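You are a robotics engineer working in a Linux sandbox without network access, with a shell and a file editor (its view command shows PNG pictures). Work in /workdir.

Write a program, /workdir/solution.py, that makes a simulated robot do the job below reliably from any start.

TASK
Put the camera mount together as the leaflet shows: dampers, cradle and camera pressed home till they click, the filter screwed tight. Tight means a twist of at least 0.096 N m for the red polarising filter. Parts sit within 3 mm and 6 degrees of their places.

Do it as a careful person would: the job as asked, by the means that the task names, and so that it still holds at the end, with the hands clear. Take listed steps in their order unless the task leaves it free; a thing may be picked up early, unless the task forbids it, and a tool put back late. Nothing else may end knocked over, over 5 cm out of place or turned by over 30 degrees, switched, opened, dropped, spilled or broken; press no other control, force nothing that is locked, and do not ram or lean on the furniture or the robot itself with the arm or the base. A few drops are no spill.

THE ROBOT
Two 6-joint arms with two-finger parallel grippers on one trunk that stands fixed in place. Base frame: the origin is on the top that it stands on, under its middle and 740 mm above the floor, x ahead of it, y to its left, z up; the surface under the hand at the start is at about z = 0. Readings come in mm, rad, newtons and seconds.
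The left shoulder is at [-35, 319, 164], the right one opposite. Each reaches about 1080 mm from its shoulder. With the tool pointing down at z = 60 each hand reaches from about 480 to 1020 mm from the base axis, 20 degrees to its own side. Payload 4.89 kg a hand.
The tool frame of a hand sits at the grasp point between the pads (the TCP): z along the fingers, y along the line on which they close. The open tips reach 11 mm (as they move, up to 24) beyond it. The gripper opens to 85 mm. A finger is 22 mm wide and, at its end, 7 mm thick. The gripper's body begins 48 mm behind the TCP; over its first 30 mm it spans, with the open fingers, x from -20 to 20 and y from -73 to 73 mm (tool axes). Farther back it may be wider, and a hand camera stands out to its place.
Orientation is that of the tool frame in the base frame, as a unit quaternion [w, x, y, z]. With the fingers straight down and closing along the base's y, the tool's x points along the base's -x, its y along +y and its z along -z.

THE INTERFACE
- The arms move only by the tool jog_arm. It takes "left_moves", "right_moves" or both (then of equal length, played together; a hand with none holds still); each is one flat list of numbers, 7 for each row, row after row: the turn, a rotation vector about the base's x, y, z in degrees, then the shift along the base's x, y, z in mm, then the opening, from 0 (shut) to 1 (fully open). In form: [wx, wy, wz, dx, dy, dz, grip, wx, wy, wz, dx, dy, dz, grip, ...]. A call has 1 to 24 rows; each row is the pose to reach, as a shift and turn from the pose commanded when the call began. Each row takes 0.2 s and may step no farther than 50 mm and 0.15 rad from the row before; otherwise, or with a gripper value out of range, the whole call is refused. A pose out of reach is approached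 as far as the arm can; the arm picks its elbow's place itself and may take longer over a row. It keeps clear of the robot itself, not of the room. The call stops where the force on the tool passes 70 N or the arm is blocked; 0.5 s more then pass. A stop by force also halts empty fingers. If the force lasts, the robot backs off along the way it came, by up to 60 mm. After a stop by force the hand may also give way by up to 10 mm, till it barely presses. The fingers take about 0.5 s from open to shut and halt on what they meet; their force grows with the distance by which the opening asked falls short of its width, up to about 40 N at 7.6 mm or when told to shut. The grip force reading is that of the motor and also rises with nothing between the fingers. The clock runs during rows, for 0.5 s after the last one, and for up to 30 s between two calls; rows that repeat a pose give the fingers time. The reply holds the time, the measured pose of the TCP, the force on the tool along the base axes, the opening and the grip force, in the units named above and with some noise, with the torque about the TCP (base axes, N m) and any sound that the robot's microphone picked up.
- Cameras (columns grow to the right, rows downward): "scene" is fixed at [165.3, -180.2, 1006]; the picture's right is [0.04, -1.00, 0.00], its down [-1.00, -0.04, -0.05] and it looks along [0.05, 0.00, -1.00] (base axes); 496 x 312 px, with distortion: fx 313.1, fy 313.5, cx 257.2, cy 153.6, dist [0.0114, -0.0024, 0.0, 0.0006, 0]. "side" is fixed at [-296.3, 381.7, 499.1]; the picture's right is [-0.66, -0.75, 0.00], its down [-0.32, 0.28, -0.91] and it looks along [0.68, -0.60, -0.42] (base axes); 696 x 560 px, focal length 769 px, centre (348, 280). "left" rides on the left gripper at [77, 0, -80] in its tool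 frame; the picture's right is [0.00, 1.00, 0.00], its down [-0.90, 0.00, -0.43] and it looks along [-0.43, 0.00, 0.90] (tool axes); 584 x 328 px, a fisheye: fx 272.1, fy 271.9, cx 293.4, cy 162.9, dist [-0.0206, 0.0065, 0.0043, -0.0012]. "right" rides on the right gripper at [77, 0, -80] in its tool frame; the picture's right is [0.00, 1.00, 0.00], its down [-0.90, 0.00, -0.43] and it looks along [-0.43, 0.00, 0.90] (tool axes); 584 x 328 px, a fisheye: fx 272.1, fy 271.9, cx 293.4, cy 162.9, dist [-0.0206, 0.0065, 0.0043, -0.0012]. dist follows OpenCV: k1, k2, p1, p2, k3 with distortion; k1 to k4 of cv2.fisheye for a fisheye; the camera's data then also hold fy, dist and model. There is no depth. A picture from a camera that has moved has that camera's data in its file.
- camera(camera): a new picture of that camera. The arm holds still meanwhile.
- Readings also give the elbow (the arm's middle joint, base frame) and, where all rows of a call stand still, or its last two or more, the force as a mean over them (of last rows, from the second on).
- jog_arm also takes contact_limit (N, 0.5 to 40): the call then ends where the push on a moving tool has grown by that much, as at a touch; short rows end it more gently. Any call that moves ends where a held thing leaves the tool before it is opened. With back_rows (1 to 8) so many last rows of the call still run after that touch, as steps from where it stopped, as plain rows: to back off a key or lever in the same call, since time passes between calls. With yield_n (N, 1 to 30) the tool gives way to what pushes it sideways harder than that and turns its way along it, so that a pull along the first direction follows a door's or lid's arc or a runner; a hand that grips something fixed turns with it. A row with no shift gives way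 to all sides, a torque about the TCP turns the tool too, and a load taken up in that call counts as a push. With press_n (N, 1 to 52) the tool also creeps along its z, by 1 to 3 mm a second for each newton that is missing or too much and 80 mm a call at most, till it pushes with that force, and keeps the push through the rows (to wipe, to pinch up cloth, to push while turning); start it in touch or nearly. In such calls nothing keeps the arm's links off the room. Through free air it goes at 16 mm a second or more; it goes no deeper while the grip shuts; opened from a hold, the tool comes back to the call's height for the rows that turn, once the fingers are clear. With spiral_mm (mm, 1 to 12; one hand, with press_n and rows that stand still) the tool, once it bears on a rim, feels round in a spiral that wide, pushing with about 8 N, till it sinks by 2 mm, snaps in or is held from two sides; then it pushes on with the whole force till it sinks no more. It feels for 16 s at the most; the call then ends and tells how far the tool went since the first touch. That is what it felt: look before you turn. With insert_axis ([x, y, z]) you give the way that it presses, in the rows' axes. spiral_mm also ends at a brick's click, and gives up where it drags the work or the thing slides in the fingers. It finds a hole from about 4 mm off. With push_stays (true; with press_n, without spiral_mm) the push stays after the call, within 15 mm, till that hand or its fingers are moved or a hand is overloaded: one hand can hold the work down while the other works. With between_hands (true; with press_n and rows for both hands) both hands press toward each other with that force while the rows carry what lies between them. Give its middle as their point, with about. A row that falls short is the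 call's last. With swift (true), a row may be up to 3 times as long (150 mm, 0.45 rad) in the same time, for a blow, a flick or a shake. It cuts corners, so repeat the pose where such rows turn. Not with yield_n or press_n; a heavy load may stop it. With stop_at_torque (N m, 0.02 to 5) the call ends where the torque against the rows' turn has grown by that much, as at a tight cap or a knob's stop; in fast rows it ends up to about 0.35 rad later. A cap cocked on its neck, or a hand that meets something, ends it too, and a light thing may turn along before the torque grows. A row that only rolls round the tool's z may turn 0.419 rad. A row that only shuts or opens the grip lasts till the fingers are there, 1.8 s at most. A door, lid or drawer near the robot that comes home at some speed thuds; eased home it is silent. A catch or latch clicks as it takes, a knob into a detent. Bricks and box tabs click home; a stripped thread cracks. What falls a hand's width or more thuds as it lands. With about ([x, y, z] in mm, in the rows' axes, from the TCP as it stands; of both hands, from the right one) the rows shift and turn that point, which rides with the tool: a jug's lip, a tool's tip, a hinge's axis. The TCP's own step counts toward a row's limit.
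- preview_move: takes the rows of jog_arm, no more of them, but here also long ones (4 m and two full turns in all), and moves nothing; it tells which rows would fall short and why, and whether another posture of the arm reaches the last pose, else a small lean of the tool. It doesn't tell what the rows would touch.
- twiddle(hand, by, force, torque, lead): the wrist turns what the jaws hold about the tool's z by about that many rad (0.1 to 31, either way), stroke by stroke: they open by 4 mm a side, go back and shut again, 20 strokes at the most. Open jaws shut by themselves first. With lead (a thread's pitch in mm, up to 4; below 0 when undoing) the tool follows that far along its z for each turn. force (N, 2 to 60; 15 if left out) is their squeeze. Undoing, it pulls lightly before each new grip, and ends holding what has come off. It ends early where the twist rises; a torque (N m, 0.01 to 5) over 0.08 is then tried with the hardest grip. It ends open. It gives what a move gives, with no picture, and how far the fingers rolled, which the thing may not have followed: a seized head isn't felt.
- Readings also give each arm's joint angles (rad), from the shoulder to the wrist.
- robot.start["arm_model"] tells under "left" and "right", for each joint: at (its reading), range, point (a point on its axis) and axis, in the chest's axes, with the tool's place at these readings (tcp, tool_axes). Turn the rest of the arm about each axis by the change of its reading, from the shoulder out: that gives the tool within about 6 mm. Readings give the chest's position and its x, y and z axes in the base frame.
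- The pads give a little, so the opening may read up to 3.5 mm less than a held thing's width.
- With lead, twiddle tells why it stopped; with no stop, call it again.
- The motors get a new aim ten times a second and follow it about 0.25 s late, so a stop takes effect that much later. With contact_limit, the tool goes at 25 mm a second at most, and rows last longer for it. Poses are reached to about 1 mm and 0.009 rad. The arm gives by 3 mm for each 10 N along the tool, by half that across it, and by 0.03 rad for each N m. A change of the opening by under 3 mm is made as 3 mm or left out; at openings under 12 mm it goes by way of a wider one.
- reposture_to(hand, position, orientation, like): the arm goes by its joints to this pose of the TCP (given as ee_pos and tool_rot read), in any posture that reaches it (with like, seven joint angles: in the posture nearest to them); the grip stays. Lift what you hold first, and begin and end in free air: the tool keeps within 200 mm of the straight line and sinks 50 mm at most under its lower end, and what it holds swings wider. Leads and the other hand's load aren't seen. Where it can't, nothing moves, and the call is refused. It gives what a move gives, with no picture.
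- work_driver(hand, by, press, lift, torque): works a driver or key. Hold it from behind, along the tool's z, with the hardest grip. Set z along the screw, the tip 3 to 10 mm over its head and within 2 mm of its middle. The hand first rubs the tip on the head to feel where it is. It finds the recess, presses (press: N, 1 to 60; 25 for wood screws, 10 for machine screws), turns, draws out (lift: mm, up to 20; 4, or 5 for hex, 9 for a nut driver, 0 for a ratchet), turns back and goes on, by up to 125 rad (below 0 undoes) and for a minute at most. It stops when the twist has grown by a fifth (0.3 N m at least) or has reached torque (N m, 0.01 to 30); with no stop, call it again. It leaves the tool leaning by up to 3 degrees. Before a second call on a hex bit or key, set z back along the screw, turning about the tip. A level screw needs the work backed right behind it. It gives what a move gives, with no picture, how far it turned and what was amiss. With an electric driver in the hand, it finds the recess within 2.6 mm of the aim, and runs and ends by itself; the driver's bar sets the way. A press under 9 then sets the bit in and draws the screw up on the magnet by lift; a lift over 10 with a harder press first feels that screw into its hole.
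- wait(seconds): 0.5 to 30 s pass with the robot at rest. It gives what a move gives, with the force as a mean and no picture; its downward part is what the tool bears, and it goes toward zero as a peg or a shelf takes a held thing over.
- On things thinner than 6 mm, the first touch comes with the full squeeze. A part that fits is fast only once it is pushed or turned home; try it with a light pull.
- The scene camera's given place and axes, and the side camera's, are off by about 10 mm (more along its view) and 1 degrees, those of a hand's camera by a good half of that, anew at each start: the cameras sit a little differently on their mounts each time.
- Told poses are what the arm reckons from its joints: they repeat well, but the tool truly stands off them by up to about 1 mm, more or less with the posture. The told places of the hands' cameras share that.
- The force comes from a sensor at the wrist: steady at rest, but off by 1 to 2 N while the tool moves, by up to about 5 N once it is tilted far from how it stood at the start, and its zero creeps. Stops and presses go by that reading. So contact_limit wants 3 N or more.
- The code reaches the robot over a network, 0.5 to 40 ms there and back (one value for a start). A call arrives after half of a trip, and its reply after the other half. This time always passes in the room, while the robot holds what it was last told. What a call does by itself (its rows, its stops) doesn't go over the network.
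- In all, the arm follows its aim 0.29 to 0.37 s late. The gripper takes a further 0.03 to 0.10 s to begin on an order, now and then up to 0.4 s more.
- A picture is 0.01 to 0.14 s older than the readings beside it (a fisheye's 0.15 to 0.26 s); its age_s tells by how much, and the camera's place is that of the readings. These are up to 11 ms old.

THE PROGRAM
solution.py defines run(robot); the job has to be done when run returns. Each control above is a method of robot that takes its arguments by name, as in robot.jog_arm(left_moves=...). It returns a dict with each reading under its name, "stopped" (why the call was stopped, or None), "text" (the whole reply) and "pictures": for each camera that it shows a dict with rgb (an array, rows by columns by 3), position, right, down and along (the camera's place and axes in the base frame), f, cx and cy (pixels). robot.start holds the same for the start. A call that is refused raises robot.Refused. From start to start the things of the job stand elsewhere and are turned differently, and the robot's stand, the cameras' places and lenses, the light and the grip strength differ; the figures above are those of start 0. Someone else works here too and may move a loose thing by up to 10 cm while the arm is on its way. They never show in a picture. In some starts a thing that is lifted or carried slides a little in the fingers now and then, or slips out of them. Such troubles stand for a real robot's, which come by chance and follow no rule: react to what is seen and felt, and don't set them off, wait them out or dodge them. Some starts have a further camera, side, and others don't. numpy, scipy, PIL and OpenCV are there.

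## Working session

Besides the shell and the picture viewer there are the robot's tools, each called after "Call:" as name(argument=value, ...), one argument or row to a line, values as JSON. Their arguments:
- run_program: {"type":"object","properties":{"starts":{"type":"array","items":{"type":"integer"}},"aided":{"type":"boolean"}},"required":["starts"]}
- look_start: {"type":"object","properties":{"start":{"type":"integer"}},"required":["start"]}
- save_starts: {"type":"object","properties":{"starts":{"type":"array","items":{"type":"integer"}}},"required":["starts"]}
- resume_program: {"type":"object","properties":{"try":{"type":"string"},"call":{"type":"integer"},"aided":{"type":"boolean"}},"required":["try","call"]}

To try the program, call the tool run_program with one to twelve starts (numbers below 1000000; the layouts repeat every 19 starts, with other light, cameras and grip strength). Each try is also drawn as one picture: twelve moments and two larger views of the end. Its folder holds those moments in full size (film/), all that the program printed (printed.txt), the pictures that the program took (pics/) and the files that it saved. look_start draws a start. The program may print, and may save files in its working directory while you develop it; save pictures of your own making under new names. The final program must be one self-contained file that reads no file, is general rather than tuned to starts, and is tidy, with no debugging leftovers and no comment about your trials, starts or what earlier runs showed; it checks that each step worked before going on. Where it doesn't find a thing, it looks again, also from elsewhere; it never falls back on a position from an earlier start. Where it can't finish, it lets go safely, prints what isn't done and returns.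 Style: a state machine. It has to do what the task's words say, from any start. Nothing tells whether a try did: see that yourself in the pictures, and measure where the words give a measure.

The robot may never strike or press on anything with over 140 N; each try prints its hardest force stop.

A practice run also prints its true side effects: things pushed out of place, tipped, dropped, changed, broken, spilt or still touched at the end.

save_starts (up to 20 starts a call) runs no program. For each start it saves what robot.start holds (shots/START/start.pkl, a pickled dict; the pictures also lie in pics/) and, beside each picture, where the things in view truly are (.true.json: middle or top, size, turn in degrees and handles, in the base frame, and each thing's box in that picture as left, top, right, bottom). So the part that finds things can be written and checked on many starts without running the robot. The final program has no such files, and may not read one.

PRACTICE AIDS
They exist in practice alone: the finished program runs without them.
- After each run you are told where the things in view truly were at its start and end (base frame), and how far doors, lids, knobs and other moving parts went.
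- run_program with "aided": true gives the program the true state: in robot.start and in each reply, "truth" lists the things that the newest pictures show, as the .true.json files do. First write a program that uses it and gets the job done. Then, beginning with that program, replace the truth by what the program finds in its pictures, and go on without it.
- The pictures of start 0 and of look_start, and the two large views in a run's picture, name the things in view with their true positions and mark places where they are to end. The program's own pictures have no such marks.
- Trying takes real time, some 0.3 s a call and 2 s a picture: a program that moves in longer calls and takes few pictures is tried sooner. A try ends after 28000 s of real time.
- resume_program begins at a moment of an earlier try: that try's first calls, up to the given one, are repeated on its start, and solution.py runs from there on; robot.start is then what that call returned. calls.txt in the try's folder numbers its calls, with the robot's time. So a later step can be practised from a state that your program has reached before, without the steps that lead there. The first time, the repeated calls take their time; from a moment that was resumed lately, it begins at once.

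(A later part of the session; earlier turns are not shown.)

```bash
cd /workdir && ls && wc -l src/* && cat tools/build.sh && cat src/70_job.py
```

```text
pics
runs
shots
solution.py
src
src_v1
src_v2
start0
tools
v
   79 src/10_head.py
  104 src/20_parts.py
   93 src/30_view.py
   76 src/35_calib.py
   97 src/40_fit.py
  162 src/45_find.py
  119 src/50_kin.py
  175 src/60_arm.py
  639 src/70_job.py
 1544 total
#!/bin/bash
# usage: build.sh [final] ; env DROPS="{'damper':.3}" DROPMAX=2 SEED=0
cd /workdir; cat src/[0-9]*.py > solution.py
if [ "$1" != final ]; then echo "STATES='prepare survey seek choose approach take set_down align press put_back inspect engage screw regrip unscrew recover finish give_up'.split(); STATES=[s for s in STATES if hasattr(Job,s)]; DROPS=dict(${DROPS}); DROPMAX=${DROPMAX:-2}; SEED=${SEED:-0}; TOPPLE=[${TOPPLE}]" >> solution.py; cat tools/debug.py >> solution.py; fi
python -m pyflakes solution.py 2>/dev/null | head; python -c "import ast;ast.parse(open('solution.py').read())"; wc -l solution.py
# ---------------------------------------------------------------- ways to take a part

# The tool's pose, the width between the fingers and their opening, the tilt with which to set the part
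# down, and what the grasp is good for: to mount the part, to stand it up, or only to move it.
Grasp = namedtuple('Grasp', 'pose width opening tilt purpose')


def ways_to_take(part, tight):
    """Groups of grasps, the most useful group first.  Tight ones need less room."""
    kind = KINDS[part.kind]
    play = 10 if tight else kind.opening - kind.widths[0]
    for across in (0, -6, 6) if tight else [0]:
        if part.pose.slant > UPSIDE_DOWN:
            yield from ways_upside_down(part, kind, play, across)
        yield from (ways_lying if part.lying else ways_standing)(part, kind, play, across)


def ways_standing(part, kind, play, across):
    for (crosswise, width), lean in itertools.product(enumerate(kind.widths), (0, 10, 20, 30)):
        point = [0, 0, kind.tips + 11 * np.sin(np.radians(lean))]
        purpose = 'move' if lean or crosswise or across or part.pose.slant > 1 else 'mount'
        yield [Grasp(part.pose @ pinch(point, yaw + 90 * crosswise, tilt, width, 0, across),
                     width, min(85, width + play), tilt, purpose) for yaw in kind.alike for tilt in {lean, -lean}]


def ways_lying(part, kind, play, across):
    """The hand leans toward the part's top, so that leaning the other way stands the part up."""
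    downward = bearing(-part.pose.R[2])
    quarters = 0 if kind.alike is ROUND else round(downward / 90)
    frame = part.pose.turned(downward if kind.alike is ROUND else 90 * quarters)
    width, point = kind.widths[quarters % 2], [0, 0, SOLIDS[part.kind][0][3] / 2]
    slant, height = frame.pitch, frame(point)[2] - part.surface()[:, 2].min()

    def beyond(tilt):
        return min(7, (height - .5 - 12 * abs(np.sin(np.radians(tilt)))) / np.cos(np.radians(tilt)))

    def grasp(way, tilt, then, purpose, roll=0):
        pose = pinch(point, 90 - 90 * way, tilt - way * slant, width, beyond(tilt) - abs(roll) / 3, across - 1)
        return Grasp(frame.turned(roll) @ pose, width, min(85, width + play), then, purpose)

    def end_to_end(way, tilt):
        length = kind.size[2]
        pose = pinch(frame([0, 0, length / 2]), bearing(frame.R[:, 2]) + 90 * way, tilt, length, beyond(tilt), across)
        return Grasp(pose, length, min(85, length + play), tilt, 'move')

    for tilt in (20, 15, 10) if slant <= UPSIDE_DOWN else ():
        yield [grasp(1, tilt, max(tilt - slant, min(-45, tilt - 63)), 'stand')]
    for lean in (0, 10, 20):
        yield [grasp(way, tilt, tilt, 'move') for way in (1, -1) for tilt in {lean, -lean}]
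    if part.kind == 'damper' and play <= 10:
        yield [grasp(way, 0, 0, 'move', roll) for way in (1, -1) for roll in (-13, 13)]
    for lean in (0, 10, 20, 30) if abs(slant - 90) < 12 else ():
        yield [end_to_end(way, tilt) for way in (1, -1) for tilt in {lean, -lean}]


def ways_upside_down(part, kind, play, across):
    """Grasps that turn the part onto its side, from where it can be stood up."""
    point = np.array([0, 0, SOLIDS[part.kind][0][3] / 2])
    frames = [(part.pose.turned(yaw), kind.widths[yaw // 90 % len(kind.widths)])
              for yaw in (ROUND if kind.alike is ROUND else range(0, 360, 90))]
    for tilt in (30, 20, 10):
        yield [Grasp(frame @ pinch(point, 0, tilt - frame.pitch, width, point[2] / 3, across + 4),
                     width, min(85, width + play), max(tilt + 90 - frame.pitch, -62), 'stand')
               for frame, width in frames if abs(frame.R[2, 1]) < .2 and frame.pitch < 185]


# ---------------------------------------------------------------- the job

# Hand poses (TCP, camera side, tilt) from which the table and the leaflet are surveyed.
SURVEY = [((295, -170, 328), 180, -20), ((333, -92, 322), 110, 0), ((290, -182, 317), 20, -20),
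          ((334, -217, 315), 250, -5), ((296, -170, 205), 180, 28), ((375, -157, 175), 140, 0),
          ((300, -330, 220), 110, -5)]
CLOSER_LOOKS = [(x, y) for y in (-120, -280, 30, -430) for x in (280, 420, 140)]
SPOTS = [(x, y) for x in range(170, 411, 20) for y in range(-310, -29, 20) if apart((x, -y), SHOULDER) > 215]
SNUG, TIGHT = .1, .18     # N m
MOST_TROUBLES, MOST_ATTEMPTS, MOST_STROKES = 14, 30, 24     # for any one step


class Thread:
    """How far the filter is screwed on, and how it is held for that: its place in the hand, the hand's axes."""

    def __init__(self, centre, axes):
        self.centre, self.axes = centre, axes
        self.push, self.strokes, self.snug = KINDS['filter'].push, 0, False


class Job:
    """A state machine: each state is a method that returns the next one."""

    def __init__(self, robot):
        self.robot = robot
        self.left, self.right = Arm(robot, 'left'), Arm(robot, 'right')
        self.arm = self.left
        self.leaflet, self.furniture = None, list(ROBOT_STAND)
        self.mount, self.loose = Part('plate'), []
        self.felt = []            # obstacles that were felt but not seen
        self.cramped = []         # places at which the hand could not work on the mount
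        self.suspects = set()     # kinds of parts that may have fallen
        self.part = self.grasp = self.seat = self.thread = None
        self.troubles = self.attempts = 0
        self.chance = np.random.default_rng(0)

    def run(self):
        state = self.prepare
        while state:
            try:
                state = state()
            except Exception as trouble:     # whatever it is, the hands must end up empty and clear
                print('Trouble:', trouble)
                self.troubles += 1
                state = self.recover if self.troubles < MOST_TROUBLES else self.give_up

    # -- what is known

    @property
    def steps_left(self):
        return STEPS[len(self.mount.riders):]

    def parts(self, without=None):
        return [part for part in [self.mount, *self.loose] if part.pose and part is not without]

    def fixtures(self, arm):
        """The furniture and the other arm."""
        idle = self.right if arm is self.left else self.left
        q = RIGHT_PARKED if idle is self.right else inverse('left', LEFT_ASIDE)
        x, y, z = SHOULDER * MIRROR[idle.hand]
        balls = [Obstacle(Pose(ball[:3]), (0, 0, 0), 0, ball[3] + 20) for ball in idle.balls(q, 85)]
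        return [*self.furniture, *self.felt, *balls, box(x, x, y, y, z + 10, 90)]

    def room(self, without=None, arm=None):
        """What an arm has to keep clear of."""
        return Room(self.leaflet, self.fixtures(arm or self.arm), self.parts(without))

    def missing(self):
        """How many loose parts of each kind are still to be found."""
        return Counter(kind for kind, _ in self.steps_left) - Counter(part.kind for part in self.loose)

    def on_mount(self):
        """The loose parts that lie on the mount or right beside it."""
        return [part for part in self.loose
                if np.all(abs(self.mount.pose.inverse()(part.surface())[:, :2]) < (66, 43), axis=1).any()]

    def find_mount(self, views, fallen=False):
        return next((find.pose for find in Search(views, self.leaflet, self.mount).finds(fallen)), None)

    def find_loose(self, views, kind, fallen=False, again=None):
        """The parts of that kind in the views besides the known ones; one of those may be sought again."""
        known = [member for part in self.parts(again) for member in part.members() if member.kind == kind]
        finds = Search([view.without(known) for view in views], self.leaflet, Part(kind), self.mount.pose).finds(fallen)
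        robot = Room(None, ROBOT_STAND + [box(x, x, y, y, z, 70) for x, y, z in SHOULDER * list(MIRROR.values())])
        return [find for find in finds if all(apart(find.middle, other.middle) > 13 for other in known)
                and robot.clearance(np.r_[find.middle, -10][None]) > 0]

    def find_again(self, views, part, fallen=False):
        """The pose in which the views show that part, not far from where it was; None if they do not."""
        if part is self.mount:
            return self.find_mount(views, fallen)
        finds = sorted(self.find_loose(views, part.kind, fallen, part), key=lambda f: apart(f.middle, part.middle) // 30)
        return next((find.pose for find in finds if apart(find.middle, part.middle) < 130), None)

    def take_stock(self, views, fallen=False):
        """Adds the parts that the views show to those that are known."""
        self.mount.pose = self.mount.pose or self.find_mount(views, fallen)
        for kind, count in self.missing().items():
            self.loose += self.find_loose(views, kind, fallen)[:count]

    # -- looking

    def view_of(self, target, side, nearest=165):
        """A picture of the target from a clear viewpoint, as near and as close to that side as may be."""
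        room = self.room()
        options = sorted(itertools.product((0, 50, 120, 200), (0, -15, 15, -30, 30), range(-180, 180, 30)),
                         key=lambda o: o[0] / 50 + abs(o[1] + 3) / 15 + abs(o[2]) / 100)
        for farther, tilt, swing in options:
            if self.arm.travel(room, aimed(target, side + swing, tilt, nearest + farther)):
                return self.arm.look()
        return None

    def spot(self, part, view):
        """Like find_again, but quicker where the part is as it was."""
        found = fit([view], part.outlines(), part.pose)
        if found.score > .42 and (part is self.mount or part is not self.part):
            return found.pose
        return self.find_again([view], part)

    def glance_round(self, view):
        """Notes where the loose parts close by are, in case one has been moved."""
        for part in self.loose:
            if part is not self.part and view.shows(part.middle) and norm(part.middle - view.pose.p) < 300:
                pose = self.spot(part, view)
                if pose and apart(pose.p, part.pose.p) > 10:
                    part.pose = pose

    def locate(self, part, side):
        """Looks at a part from close by, follows it if it has been moved, and notes its pose."""
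        misses = 0
        for _ in range(6):
            aim = part.middle
            view = self.view_of(aim, side + 70 * misses, (175 if part is self.mount else 165) + 40 * misses)
            pose = view and self.spot(part, view)
            if pose:
                part.pose = pose
                self.glance_round(view)
                if apart(part.middle, aim) < 20:
                    return view
            misses += pose is None
            if misses == 3:
                break
        raise Trouble(f'the {part.kind} is not to be seen where it was')

    def examine(self, part, side):
        """Finds a part's pose; one that may have fallen is looked at from all sides."""
        self.part = part
        self.arm.grip(85)
        swings = (-90, 180, 90, 0) if part.kind in self.suspects or part.lying and part.kind != 'damper' else ()
        views = [view for swing in swings if (view := self.view_of(part.middle, side + swing, 185))]
        if views and (pose := self.find_again(views, part, fallen=True)):
            part.pose = pose
        else:
            self.locate(part, side)

    # -- planning

    def above(self, part, grasp):
        """The pose from which the fingers go down round the part."""
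        points = np.vstack([p.points() for p in [part, *self.parts()] if apart(p.middle, part.middle) < 120])
        top = points[norm((points - part.middle)[:, :2], axis=1) < 55, 2].max()
        way = UP - grasp.pose.R[:, 1] * grasp.pose.R[2, 1]
        return grasp.pose + (top + 12 - grasp.pose([0, 0, 23])[2]) * way / way[2]

    def grasps(self, arm, part, least=0):
        """The grasps with at least that clearance from the other parts, the most suitable first."""
        room, bare_room = self.room(part, arm), Room(self.leaflet, self.fixtures(arm))

        def merit(grasp):
            clear = arm.clearance_at(room, [grasp.pose], grasp.opening)
            if clear < least or arm.clearance_at(bare_room, [grasp.pose], grasp.opening) < 0:
                return -np.inf
            if arm.clearance_at(room, [self.above(part, grasp)], grasp.opening) < 0:
                return -np.inf
            roll = inverse(arm.hand, grasp.pose)[5]
            return (min(clear, 12) + 3 * min(clear, 0) - abs(roll - arm.joints[5]) - .5 * roll ** 2
                    - 30 * abs(grasp.pose.R[2, 1]) + self.chance.normal(0, self.troubles))

        groups = [[grasp for grasp in group if arm is self.left or grasp.purpose != 'stand']
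                  for group in ways_to_take(part, least < 0)]
        for group in groups if least > -5 else [sum(groups, [])]:
            rated = sorted(((merit(grasp), grasp) for grasp in group), key=lambda pair: -pair[0])
            for grasp in [grasp for value, grasp in rated if value > -np.inf][:8]:
                yield grasp if arm is self.left else grasp._replace(purpose='move')

    def roomy(self, plate):
        """Whether the left hand can work all round a mount that stands there."""
        room = self.room(arm=self.left, without=self.mount)
        poses = [Pose(plate([0, 0, 100]), hand_axes(side)) for side in range(0, 360, 30)]
        poses += [Pose(plate([*pin, z]), hand_axes(plate.yaw + bearing(pin) + 180)) for pin in PINS for z in (70, 130)]
        return (plate.slant < 2 and all(apart(plate.p, place) > 40 for place in self.cramped)
                and self.left.clearance_at(room, poses, 55, any_roll=True) > 3)

    def handy(self, part):
        """Whether the left hand can go on with a part that lies so."""
        if part.kind == 'plate':
            return self.roomy(part.pose)
        grasp = next(self.grasps(self.left, part), None)
        return grasp is not None and grasp.purpose != 'move'

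    def places_to_put(self):
        """Tool poses that put the load down at a free spot, the nearest spots first; and how it will then lie."""
        arm, load, room = self.arm, self.arm.load, self.room()
        corners = np.vstack([hand_balls(self.grasp.width)[:4, :3], load.middle])
< truncated lines 297-339 >
... load and its seat are both in the picture."""
        kind = KINDS[self.arm.load.kind]
        return seated + ((kind.lead + 10) * UP - kind.step_back * heading(seated.yaw))

    # -- actions that several states share

    def withdraw(self, goal):
        """Brings the hand to a resting pose, in several hops if it is in a corner.  Tells whether it got there."""
        arm, room = self.arm, self.room()
        for _ in range(6):
            if arm.travel(room, goal):
                return True
            hops = (70 * heading(bearing(goal.p - arm.pose.p) + swing) + 30 * UP for swing in (0, 45, -45, 90, -90))
            if not any(arm.travel(room, arm.pose + hop) for hop in hops):
                break
        return False

    def use(self, arm):
        """Gets the other arm out of the way, and this one ready."""
        if arm is self.arm:
            return
        if not self.withdraw(LEFT_ASIDE if self.arm is self.left else READY['right']):
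            raise Trouble(f'the {self.arm.hand} arm finds no way back')
        self.arm = arm
        if arm is self.left:
            self.right.follow([RIGHT_UPRIGHT, RIGHT_PARKED])
        else:
            self.right.follow([RIGHT_UPRIGHT, inverse('right', READY['right'])])
            if arm.camera_error is None:
                self.overview()

    def overview(self):
        """Pictures of the whole table.  The first ones that an arm takes also calibrate its camera."""
        arm, room, views = self.arm, self.room(), []
        arm.grip(85)
        self.withdraw(READY[arm.hand])
        for position, side, tilt in SURVEY:
            shift = (60, -80, 0) if arm is self.right else np.zeros(3)
            if arm.travel(room, Pose(position, hand_axes(side + 25 * self.troubles * (not self.leaflet), tilt)) + shift):
                views.append(arm.look())
        if len(views) < 4:
            raise Trouble('too few viewpoints are in reach')
        if arm.camera_error is None:
            error, points = calibrate(views)
            leaflet = self.leaflet or Leaflet(points)
            if len(points) < 60 or not leaflet.found:
                raise Trouble('the pictures show too little to calibrate the camera')
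            arm.camera_error = error
            if not self.leaflet:
                self.leaflet = leaflet
                tray = find_tray(views, leaflet)
                self.furniture += [box(*tray, 26, 3)] if tray else []
                self.furniture.append(box(180, 700, (tray[2] if tray else 110) + 125, 700, 130, 10))
        return views

    def let_go(self, opening, rise):
        self.arm.load = None
        self.arm.grip(opening)
        self.arm.rise(rise)

    def free_hand(self):
        arm = self.arm
        if arm.load:
            arm.rise(max(0, 100 - arm.pose.p[2]))
            self.set_down()
        else:
            self.let_go(max(arm.opening, min(85, arm.gap + 12)), max(30, 130 - arm.pose.p[2]))

    def lower_load(self):
        """Rests the load on whatever is under it."""
        if self.arm.load:
            self.arm.line(Pose([*self.arm.pose.p[:2], 15], self.arm.pose.R), 4, contact_limit=4)
            self.arm.load = None

    def close_on(self, name, width):
        self.arm.grip(0)
        if not -6 < self.arm.gap - width < 2.5:
            raise Trouble(f'the fingers did not close on the {name} as they should')

    def track_mount(self, view, *covers):
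        """Refines the mount's pose from a picture in which it should be where it was."""
        outlines = self.mount.outlines(*(self.mount.pose.inverse()(cover) for cover in covers))
        found = fit([view], outlines, self.mount.pose, (3, 3, 0, 0, 0, .05), reaches=(3, 2, 1, 1))
        if found.score < .3:
            raise Trouble('the mount is not where it was')
        self.mount.pose = found.pose

    def load_sits_well(self, view):
        """Measures how the load sits in the fingers, and tells whether it can be mounted so."""
        arm, before = self.arm, self.arm.load.pose
        found = fit([view], arm.load.outlines(), arm.pose @ before, (.7, 1.5, 4, 0, .03, .01), arm.pose.R)
        now = arm.pose.inverse() @ found.pose
        if found.score > .35:
            arm.load.pose = Pose(now.p, before.R)
        return found.score > .35 and abs(now.p[2] - before.p[2]) < 3 and found.pose.slant < 3

    # -- states

    def prepare(self):
        self.left.line(Pose([*self.left.pose.p[:2], LEFT_ASIDE.p[2]], LEFT_ASIDE.R), 40)
        self.left.line(LEFT_ASIDE, 40)
        self.right.follow([RIGHT_UPRIGHT + [max(self.right.joints[0], -.3), 0, 0, 0, 0, 0], RIGHT_PARKED])
        return self.survey

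    def survey(self):
        """Finds all the parts afresh.  The mount may be half hidden under one that fell."""
        self.use(self.left)
        views, before = self.overview(), self.mount.pose
        self.mount.pose, self.loose, self.felt = self.find_mount(views), [], []
        if self.mount.pose is None and before:
            found = fit(views, self.mount.outlines(), before)
            self.mount.pose = found.pose if found.score > .25 else None
        self.take_stock(views)
        if self.troubles:
            self.suspects |= set(self.missing())
            self.take_stock(views, fallen=True)
        return self.seek

    def seek(self):
        """Goes over the table from nearer by for what is still missing, and looks closely at the mount."""
        self.use(self.left)
        for x, y in CLOSER_LOOKS:
            if self.mount.pose and not self.missing():
                break
            view = self.view_of(np.array([x, y, 0.]), 150 + 50 * self.troubles, 270)
            if view:
                self.take_stock([view])
        if self.mount.pose is None:
            raise Trouble('the plate is nowhere to be seen')
        if 'plate' in self.suspects or not self.on_mount():
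            self.examine(self.mount, self.arm.side)
            self.suspects.discard('plate')
        return self.inspect if self.thread else self.choose

    def choose(self):
        """Picks the part to take next: the mount if it stands badly, what lies on it, or the leaflet's next."""
        if not self.steps_left:
            return self.finish
        kind, in_the_way = self.steps_left[0][0], self.on_mount()
        movable = kind != 'filter' and (self.mount.pose.slant > 2 or not in_the_way)
        wanted = in_the_way or [part for part in self.loose if part.kind == kind]
        if not wanted:
            raise Trouble(f'the {kind} is nowhere to be seen')

        def effort(part):
            grasp = next(self.grasps(self.left, part), None)
            rank = ('mount', 'stand', 'move').index(grasp.purpose) if grasp else 3
            return rank, apart(part.middle, self.mount.middle)

        self.part = self.mount if movable and not self.roomy(self.mount.pose) else min(wanted, key=effort)
        return self.approach

    def approach(self):
        """Brings a hand over the part: the left one if it can, and with as much room as there is."""
        part, watcher = self.part, None
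        self.attempts += 1
        if self.attempts > MOST_ATTEMPTS:
            return self.give_up
        for arm, least in ((self.left, 0), (self.left, -2.5), (self.right, 0), (self.left, -10), (self.right, -10)):
            best = next(self.grasps(arm, part, least), None)
            if watcher is None or best and arm is not watcher:
                self.use(watcher := arm)
                self.examine(part, best.pose.yaw if best else arm.side)
            for self.grasp in itertools.islice(self.grasps(arm, part, least), 30):
                arm.grip(self.grasp.opening)
                if arm.travel(self.room(), self.above(part, self.grasp), self.grasp.pose):
                    return self.take
        raise Trouble(f'neither hand can get at the {part.kind}')

    def take(self):
        arm, part, grasp = self.arm, self.part, self.grasp
        arm.line(grasp.pose, 4, contact_limit=5)
        view = arm.look()
        found = fit([view], part.outlines(), part.pose)
        if arm.pose.p[2] > grasp.pose.p[2] + 2.5 or found.score < .25 or apart(found.pose.p, part.pose.p) > 5:
            raise Trouble(f'the {part.kind} is not between the fingers')
        self.glance_round(view)
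        self.close_on(part.kind, grasp.width)
        held = Pose(arm.pose.p, grasp.pose.R).inverse() @ Pose(found.pose.p, part.pose.R)
        sideways = Part(part.kind, held).surface()[:, 1]
        held.p[1] -= (sideways.min() + sideways.max()) / 2
        arm.load = Part(part.kind, held, part.riders)
        self.loose = [p for p in self.loose if p is not part]
        part.pose = None
        arm.rise(15)
        return self.align if grasp.purpose == 'mount' and part.kind == self.steps_left[0][0] else self.set_down

    def set_down(self):
        arm, part = self.arm, self.part
        for put, pose in itertools.islice(self.places_to_put(), 80):
            if arm.travel(self.room(), put + 18 * UP, put + -6 * UP):
                break
        else:
            raise Trouble(f'there is no free spot for the {part.kind}')
        arm.line(put + -6 * UP, 1.5, contact_limit=3.5)
        if arm.pose.p[2] > put.p[2] + 11:
            x, y, _ = pose.p
            self.felt.append(box(x, x, y, y, 0, 45))
            raise Trouble(f'something is in the way under the {part.kind}')
        part.pose = pose
        if part is not self.mount:
            self.loose.append(part)
        self.suspects.discard(part.kind)
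        self.let_go(min(85, self.grasp.width + 20), 15 + part.points()[:, 2].max())
        return self.seek

    def align(self):
        """Brings the load over its seat, with both measured in one picture."""
        arm, kind = self.arm, KINDS[self.arm.load.kind]
        for self.seat in self.seats():
            seated = self.mount.pose @ self.seat @ arm.load.pose.inverse()
            if arm.travel(self.room(), self.viewpoint(seated), seated + 20 * UP, seated + -12 * UP):
                break
        else:
            self.cramped.append(self.mount.pose.p)
            raise Trouble(f'there is no clear way to the seat of the {arm.load.kind}')
        view = arm.look()
        if not self.load_sits_well(view):
            return self.put_back
        self.track_mount(view, arm.pose(arm.load.surface()))
        seated = self.mount.pose @ self.seat @ arm.load.pose.inverse()
        arm.line(seated + (kind.lead + 10) * UP)
        arm.settle(seated + (kind.lead + 3) * UP, .25)
        return self.engage if arm.load.kind == 'filter' else self.press

    def press(self):
        arm, name = self.arm, self.arm.load.kind
        kind = KINDS[name]
        arm.line(arm.pose + -(kind.lead + 5 + .42 * kind.push) * UP, 1, contact_limit=kind.push)
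        if not clicked(arm.reading):
            return self.put_back
        self.mount.riders.append(Part(name, self.seat))
        self.let_go(kind.opening, kind.size[2] - kind.tips + 12)
        return self.inspect

    def put_back(self):
        """Lifts a load that will not go home off the mount, to take it anew from the table."""
        self.arm.rise(25)
        return self.set_down

    def inspect(self):
        """Checks that the part mounted last sits in its place, and where the mount now stands."""
        self.arm.grip(85)
        for swing in (0, 90, 90):
            view = self.locate(self.mount, self.arm.side + swing)
            rider = self.mount.members()[-1]
            found = fit([view], rider.outlines(), rider.pose)
            if found.score > .35 and apart(found.pose.p, rider.pose.p) < 3:
                if self.thread:
                    return self.regrip
                self.troubles, self.attempts, self.suspects = 0, 0, set()
                return self.choose
        self.thread = None
        raise Trouble(f'the {self.mount.riders.pop().kind} is not in its place')

    def engage(self):
        """Sets the filter on the lens."""
        arm, kind = self.arm, KINDS['filter']
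        if not arm.line(arm.pose + -(kind.lead + 9) * UP, 1, contact_limit=4):
            raise Trouble('the filter does not meet the lens')
        self.mount.riders.append(Part('filter', self.seat + UP))
        self.thread, arm.load = Thread(arm.load.pose.p, arm.pose.R), None
        return self.screw

    def screw(self):
        """One stroke on the filter: a quick one until it is snug, then a slow one that tightens it."""
        arm, thread, before = self.arm, self.thread, self.arm.pose
        angle = self.sweep(self.room(without=self.mount), before)
        angle, step, torque = (min(angle, 46), 2, TIGHT) if thread.snug else (angle, 8, SNUG)
        poses = [Pose(before.p, turn('z', -a) @ before.R) for a in np.r_[step:angle:step, angle]]
        stopped = arm.play(poses, press_n=thread.push, stop_at_torque=torque, about=(before.R @ thread.centre).tolist())
        stopped = stopped and 'torque' in arm.reading['stopped']
        thread.strokes += 1
        if stopped and thread.snug:
            self.mount.riders[-1].pose, self.thread = self.seat, None
            self.let_go(KINDS['filter'].opening, 30)
            return self.inspect
        if thread.strokes > MOST_STROKES:
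            return self.give_up
        if thread.snug or stopped:
            thread.push = min(thread.push + 2, 16)
        thread.snug = stopped
        return self.regrip

    def regrip(self):
        """Takes a new hold on the filter."""
        arm, kind, thread = self.arm, KINDS['filter'], self.thread

        def tool():
            return Pose(self.mount.members()[-1].pose.p - thread.axes @ thread.centre, thread.axes)

        arm.grip(kind.opening)
        if norm(arm.pose.p - tool().p) < 10:
            arm.follow([inverse(arm.hand, tool())])
        elif not arm.travel(self.room(), tool() + 30 * UP, tool()):
            raise Trouble('there is no clear way to the filter')
        arm.settle(tool())
        self.track_mount(arm.look())
        arm.settle(tool(), .4)
        self.close_on('filter', kind.widths[0])
        return self.screw

    def recover(self):
        """Gets the hand empty and clear, and starts anew from a survey."""
        self.free_hand()
        if self.part:
            self.suspects.add(self.part.kind)
        return self.survey

    def finish(self):
        self.withdraw(READY['left'])
        print('The camera mount is put together.')

    def give_up(self):
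        for attempt in (self.free_hand, self.lower_load, self.free_hand):
                attempt()
        undone = [f'mounting a {kind}' for kind, _ in self.steps_left] + ['tightening the filter'] * bool(self.thread)
        print('Not done:', ', '.join(undone) or 'the last check')


def clicked(reading):
    return any(line.startswith('heard') and ('snap' in line or 'click' in line) for line in reading['text'].split('\n'))


def run(robot):
    Job(robot).run()
```

```bash
cd /workdir && cat src/10_head.py src/20_parts.py src/60_arm.py
```

```text
"""Puts the camera mount together: four dampers on the plate, then cradle, camera and filter.

The left arm does the work and sees with its hand camera; the right arm stands aside and only
fetches what the left one cannot reach.  Lengths are in mm, headings and tilts in degrees.
"""
import contextlib
import copy
import itertools
from collections import Counter, namedtuple

import cv2
import numpy as np
from scipy.ndimage import binary_erosion, gaussian_filter1d, gaussian_gradient_magnitude
from scipy.optimize import least_squares
from scipy.spatial.transform import Rotation

norm = np.linalg.norm
UP = np.array([0., 0., 1.])


# ---------------------------------------------------------------- poses

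def turn(axis, degrees):
    return Rotation.from_euler(axis, degrees, degrees=True).as_matrix()


def heading(degrees):
    return np.array([np.cos(np.radians(degrees)), np.sin(np.radians(degrees)), 0.])


def bearing(vector):
    return np.degrees(np.arctan2(vector[1], vector[0]))


def apart(a, b):
    """Distance of two points as seen from above."""
    return float(np.hypot(a[0] - b[0], a[1] - b[1]))


class Pose:
    """A frame: its origin p and its axes, the columns of R."""

    def __init__(self, p, R=np.eye(3)):
        self.p, self.R = np.array(p, float), R

    def __matmul__(self, other):
        return Pose(self.p + self.R @ other.p, self.R @ other.R)

    def __add__(self, shift):
        return Pose(self.p + shift, self.R)

    def __call__(self, points):
        return np.asarray(points, float) @ self.R.T + self.p

    def inverse(self):
        return Pose(-self.R.T @ self.p, self.R.T)

    def turned(self, degrees):
        return Pose(self.p, self.R @ turn('z', degrees))

    @property
    def yaw(self):
        return bearing(self.R[:, 0])

    @property
    def slant(self):
        return np.degrees(np.arccos(np.clip(self.R[2, 2], -1, 1)))

    @property
    def pitch(self):
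        """How far it is tipped over toward its x, from 0 to 360."""
        return np.degrees(np.arctan2(-self.R[2, 0], self.R[2, 2])) % 360


def hand_axes(side, tilt=0.):
    """Fingers down, the camera on that side, and the wrist leaning toward the camera by tilt."""
    return turn('z', side) @ turn('y', tilt) @ np.diag([1., -1., -1.])


# ---------------------------------------------------------------- the parts, each from the middle of its underside

def rings(profile, x=0., y=0.):
    """Points on a round body; the profile lists (radius, height)."""
    a = (np.arange(32) + .5) * np.pi / 16
    return np.vstack([np.c_[x + r * np.cos(a), y + r * np.sin(a), z + 0 * a] for r, z in profile])


def block(length, width, corner, heights, x=0., y=0.):
    """Points on a block with rounded upright edges."""
    ring = rings([(corner, z) for z in heights])
    ring[:, :2] += np.sign(ring[:, :2]) * [length / 2 - corner, width / 2 - corner] + [x, y]
    return ring


# An outline is a union of convex pieces, hidden in places by the layers over or under it.  In its channel it
# is higher than its surroundings (sign 1), lower (-1) or either (0).  A part's outlines are listed from below.
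Outline = namedtuple('Outline', 'channel pieces sign over under', defaults=[1, (), ()])
PINS = [(41., 21.), (41., -21.), (-41., -21.), (-41., 21.)]
PLATE_TOP = 9.
OUTLINES = {
    'plate': [Outline('light', [block(112, 66, 7, [PLATE_TOP])], 0)],
    'damper': [Outline('blue', [rings([(7.5, 0), (7.5, 2)]), rings([(7.5, 16), (7.5, 18)]),
                                rings([(6.8, 3), (8, 6), (8.4, 9), (8, 12), (6.8, 15)]),
                                rings([(3.4, 18), (3.4, 21), (1, 26)])])],
    'cradle': [Outline('orange', [block(100, 58, 6, [0, 3])]
                       + [block(48, 3, .3, [3, 14], y=y) for y in (-22, 22)]
                       + [block(3, 24, .3, [3, 14], x=x) for x in (-31, 31)]),
               Outline('orange', [rings([(3.4, 1.5)], x, y) for x, y in PINS], -1)],
    'camera': [Outline('light', [block(57, 39.5, 3, [0, 29.5])], 0),
               Outline('dark', [rings([(2.7, 30)], s * 23, s * 11.3) for s in (-1, 1)]),
               Outline('dark', [rings([(16, 30), (16, 41)]), rings([(12, 41), (12, 46)])])],
    'filter': [Outline('red', [rings([(17.3, 0), (17.3, 11)])]),
               Outline('red', [rings([(13, 11)])], -1)],
}

# What the hand has to keep clear of: upright blocks with length, width, corner radius, height, x and y.
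SOLIDS = {
    'plate': [(112, 66, 7, PLATE_TOP, 0, 0)] + [(8, 8, 4, 16, *pin) for pin in PINS],
    'damper': [(17, 17, 8.5, 18, 0, 0), (8, 8, 4, 26, 0, 0)],
    'cradle': [(100, 58, 6, 3, 0, 0)] + [(48, 3, 0, 14, 0, y) for y in (-22, 22)]
    + [(3, 24, 0, 14, x, 0) for x in (-31, 31)],
    'camera': [(58, 40, 3, 30, 0, 0), (32, 32, 16, 46, 0, 0)],
    'filter': [(35, 35, 17.5, 11, 0, 0)],
}

# How a part is handled: its size; the widths the fingers close on (the usual one first), how far they open
# for it and the height of their tips on it; the headings at which it looks alike; the height of its seat, how
# far above that it first touches, the push that sends it home, and how far the hand steps back to see the seat.
Kind = namedtuple('Kind', 'size widths opening tips alike seat lead push step_back')
ROUND = range(0, 360, 15)
KINDS = {
    'plate': Kind((112, 66, 16), [66], 85, 1.5, (0, 180), 0, 0, 0, 0),
    'damper': Kind((17, 17, 26), [17], 36, 4.5, ROUND, PLATE_TOP, 7, 25, 0),
    'cradle': Kind((100, 58, 14), [47, 65], 68, 5.5, (0, 180), 27, 8, 34, 45),
    'camera': Kind((58, 40, 46), [40, 58], 64, 15, (0, 180), 30, 11, 32, 20),
    'filter': Kind((35, 35, 11), [34], 55, 2.5, ROUND, 72.5, 3.5, 10, 35),
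}
STEPS = [('damper', pin) for pin in PINS] + [(kind, (0., 0.)) for kind in ('cradle', 'camera', 'filter')]
LYING = Pose([-9, 0, 8.4], turn('y', 90))      # a damper on its side
UPSIDE_DOWN = 112                              # the slant from which a part counts as that
FLIPPED = Pose([0, 0, 11], turn('y', 180))     # the filter upside down


class Part:
    """A part, where it is, and the parts mounted on it (with their poses in its frame)."""

    def __init__(self, kind, pose=None, riders=()):
        self.kind, self.pose, self.riders = kind, pose, list(riders)

    @property
    def lying(self):
        return self.kind not in ('plate', 'cradle') and self.pose.slant > 38

    @property
    def middle(self):
        return self.pose([0, 0, KINDS[self.kind].size[2] * .4])

    def members(self):
        return [Part(self.kind, self.pose)] + [Part(r.kind, self.pose @ r.pose) for r in self.riders]

    @property
    def cradled(self):
        return any(rider.kind == 'cradle' for rider in self.riders)

    def outlines(self, *covers):
        """Its outlines and its riders', but for those under the cradle."""
        members = self.riders[len(PINS):] if self.cradled else [Part(self.kind, Pose([0, 0, 0]))] + self.riders
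        layers = [o._replace(pieces=[m.pose(piece) for piece in o.pieces]) for m in members for o in OUTLINES[m.kind]]
        solids = [np.vstack(layer.pieces) for layer in layers] + list(covers)
        return [layer._replace(over=solids[k + 1:], under=solids[:k]) for k, layer in enumerate(layers)]

    def surface(self):
        """Points on the outside of the part and its riders."""
        return np.vstack([m.pose(piece) for m in self.members() for o in OUTLINES[m.kind] for piece in o.pieces])

    def points(self):
        """A lattice that fills the part and its riders."""
        length, width, height = KINDS[self.kind].size
        spans = (-length / 2, length / 2), (-width / 2, width / 2), (0, height)
        own = self.pose(list(itertools.product(*(np.linspace(a, b, int((b - a) / 16) + 2) for a, b in spans))))
        return np.vstack([own] + [member.points() for member in self.members()[1:]])


# ---------------------------------------------------------------- moving an arm

class Trouble(Exception):
    """A step did not go as it should."""


class Arm:
    def __init__(self, robot, hand):
        self.robot, self.hand, self.reading = robot, hand, robot.start
        self.opening = 85.
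        self.camera_error = None
        self.load = None      # the part in the fingers, with its pose in the tool's frame

    def read(self, name):
        return self.reading[f'{self.hand}_{name}']

    @property
    def pose(self):
        return Pose(self.read('ee_pos'), Rotation.from_quat(np.roll(self.read('tool_rot'), -1)).as_matrix())

    @property
    def gap(self):
        return self.read('finger_gap')

    @property
    def joints(self):
        return np.array(self.read('joint angles'))[[0, 1, 3, 4, 5, 6]]

    @property
    def side(self):
        return self.pose.yaw

    def look(self):
        picture = self.robot.camera(camera=self.hand)['pictures'][self.hand]
        error = np.zeros(6) if self.camera_error is None else self.camera_error
        return View(picture, self.pose, self.gap, error)

    # -- planning

    def balls(self, q, gap, load=None):
        tool, arm = forward(self.hand, q)
        hand = hand_balls(gap)
        if load:
            points = load.points()
            hand = np.vstack([hand, np.c_[points, np.full(len(points), 4.)]])
        return np.vstack([np.c_[tool(hand[:, :3]), hand[:, 3]], arm])

    def clearance(self, room, q, gap, load=None):
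        """How clear of the room the arm is at these joint angles; negative where it is not."""
        if q is None:
            return -np.inf
        balls = self.balls(q, gap, load)
        return room.clearance(balls) if (balls[:, 2] - balls[:, 3]).min() > -4.5 else -np.inf

    def clearance_at(self, room, poses, gap, load=None, any_roll=False):
        least = np.inf
        for pose in poses:
            least = min(least, self.clearance(room, inverse(self.hand, pose, any_roll), gap, load))
            if least < 0:
                break
        return least

    def raised(self, pose, height):
        """Joint angles for the pose lifted to that height, drawn in toward the shoulder if need be."""
        inward = heading(bearing(SHOULDER * MIRROR[self.hand] - pose.p))
        rise = max(0, height - pose.p[2])
        options = (inverse(self.hand, pose + rise * (UP + share * inward)) for share in (0, .3, .6, 1))
        return next((q for q in options if q is not None), None)

    def route(self, room, goal):
        """Joint angles to pass through, as low as may be, on a clear way to the goal; None if there is none."""
        start, end = self.joints, inverse(self.hand, goal)
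        if self.clearance(room, end, self.gap, self.load) < 0:
            return None
        least = min(0, max(self.clearance(room, start, self.gap, self.load), -8) - .5)
        ready, heights = inverse(self.hand, READY[self.hand]), (self.pose.p[2], goal.p[2])
        for base, by_way, rise in itertools.product((max(heights), min(heights)), ([], [ready]), (0, 20, 45, 80, 130, 200)):
            stops = [start, self.raised(self.pose, base + rise), *by_way, self.raised(goal, base + rise), end]
            stops = [q for q in stops if q is not None]
            if all(self.clearance(room, q, self.gap, self.load) >= least for q in between(stops, .02)):
                return stops[1:]
        return None

    def moves(self, poses):
        """The rows, as a keyword argument, that take the tool through these poses."""
        now, spin, rows = self.pose, np.zeros(3), []
        for pose in poses:
            short = Rotation.from_matrix(pose.R @ now.R.T).as_rotvec(degrees=True)
            long = short * (1 - 360 / max(norm(short), 1e-6))
            spin = short if norm(short - spin) <= norm(long - spin) else long
            rows += [*spin, *(pose.p - now.p), self.opening / 85]
        return {f'{self.hand}_moves': [float(x) for x in rows]}

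    def accepts(self, stops, then):
        """Asks the robot whether it can go through these joint angles and on through these poses."""
        path = list(between([self.joints, *stops], .02))
        poses = [forward(self.hand, path[k])[0] for k in np.linspace(0, len(path) - 1, 20).astype(int)]
        return 'fall short' not in self.robot.preview_move(**self.moves(poses + then))['text']

    # -- moving

    def play(self, poses, **options):
        """One call that takes the tool through these poses."""
        gap = self.gap
        self.reading = self.robot.jog_arm(**self.moves(poses), **options)
        if self.load and self.gap < max(gap / 2, 4):
            kind, self.load = self.load.kind, None
            raise Trouble(f'the {kind} slipped out of the fingers')
        if self.reading['stopped'] and not options:
            raise Trouble(self.reading['stopped'])
        return bool(self.reading['stopped'])

    def follow(self, stops):
        """Goes through these joint angles."""
        poses = [forward(self.hand, q)[0] for q in between([self.joints, *stops], .004)]
        longest, rows = (20 if self.load else 40), [self.pose]
        for pose in poses:
            if norm(pose.p - rows[-1].p) > longest or angle_between(pose, rows[-1]) > .12 or pose is poses[-1]:
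                rows.append(pose)
        for k in range(1, len(rows), 20):
            self.play(rows[k:k + 20])

    def line(self, goal, step=15., **options):
        """Goes straight to the goal and rests there.  Tells whether a touch ended the move."""
        start = self.pose
        spin = Rotation.from_matrix(goal.R @ start.R.T).as_rotvec()
        count = int(max(min(norm(goal.p - start.p) / step, 21), norm(spin) / .14)) + 1
        poses = [Pose(start.p + share * (goal.p - start.p), Rotation.from_rotvec(share * spin).as_matrix() @ start.R)
                 for share in np.arange(1, count + 1) / count]
        return self.play((poses + [goal] * 2)[:24], **options)

    def settle(self, goal, tolerance=1.):
        for _ in range(4):
            self.line(goal)
            if norm(self.pose.p - goal.p) < tolerance:
                break
        if norm(self.pose.p - goal.p) > 3 or angle_between(self.pose, goal) > .05:
            raise Trouble('the arm fell short of its aim')

    def travel(self, room, goal, *then):
        """Goes to the goal if there is a clear way and the poses to follow are in reach.  Tells whether it did."""
        stops = self.route(room, goal)
        if stops is None or not self.accepts(stops, list(then)):
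            return False
        self.follow(stops)
        self.settle(goal)
        return True

    def grip(self, opening):
        if opening != self.opening:
            self.opening = opening
            self.play([self.pose] * 4)

    def rise(self, by):
        """Goes up, and toward the shoulder where the reach ends."""
        q = self.raised(self.pose, self.pose.p[2] + by)
        self.line(self.pose + by * UP if q is None else forward(self.hand, q)[0])


def between(stops, step):
    """Joint angles along straight legs through the stops; the light wrist joints count for less."""
    for a, b in zip(stops, stops[1:]):
        yield from np.linspace(a, b, int(norm((b - a) * [1, 1, 1, .5, .5, .2]) / step) + 2)[1:]


def angle_between(a, b):
    return np.arccos(np.clip((np.sum(a.R * b.R) - 1) / 2, -1, 1))


READY = {'left': Pose([300, -120, 300], hand_axes(180)), 'right': Pose([380, -300, 320], hand_axes(180))}
LEFT_ASIDE = Pose([380, 220, 340], hand_axes(180))
RIGHT_UPRIGHT = np.array([0, 0, .45, 0, np.pi / 2, 0])
RIGHT_PARKED = RIGHT_UPRIGHT + [np.pi / 2, 0, 0, 0, 0, 0]
```

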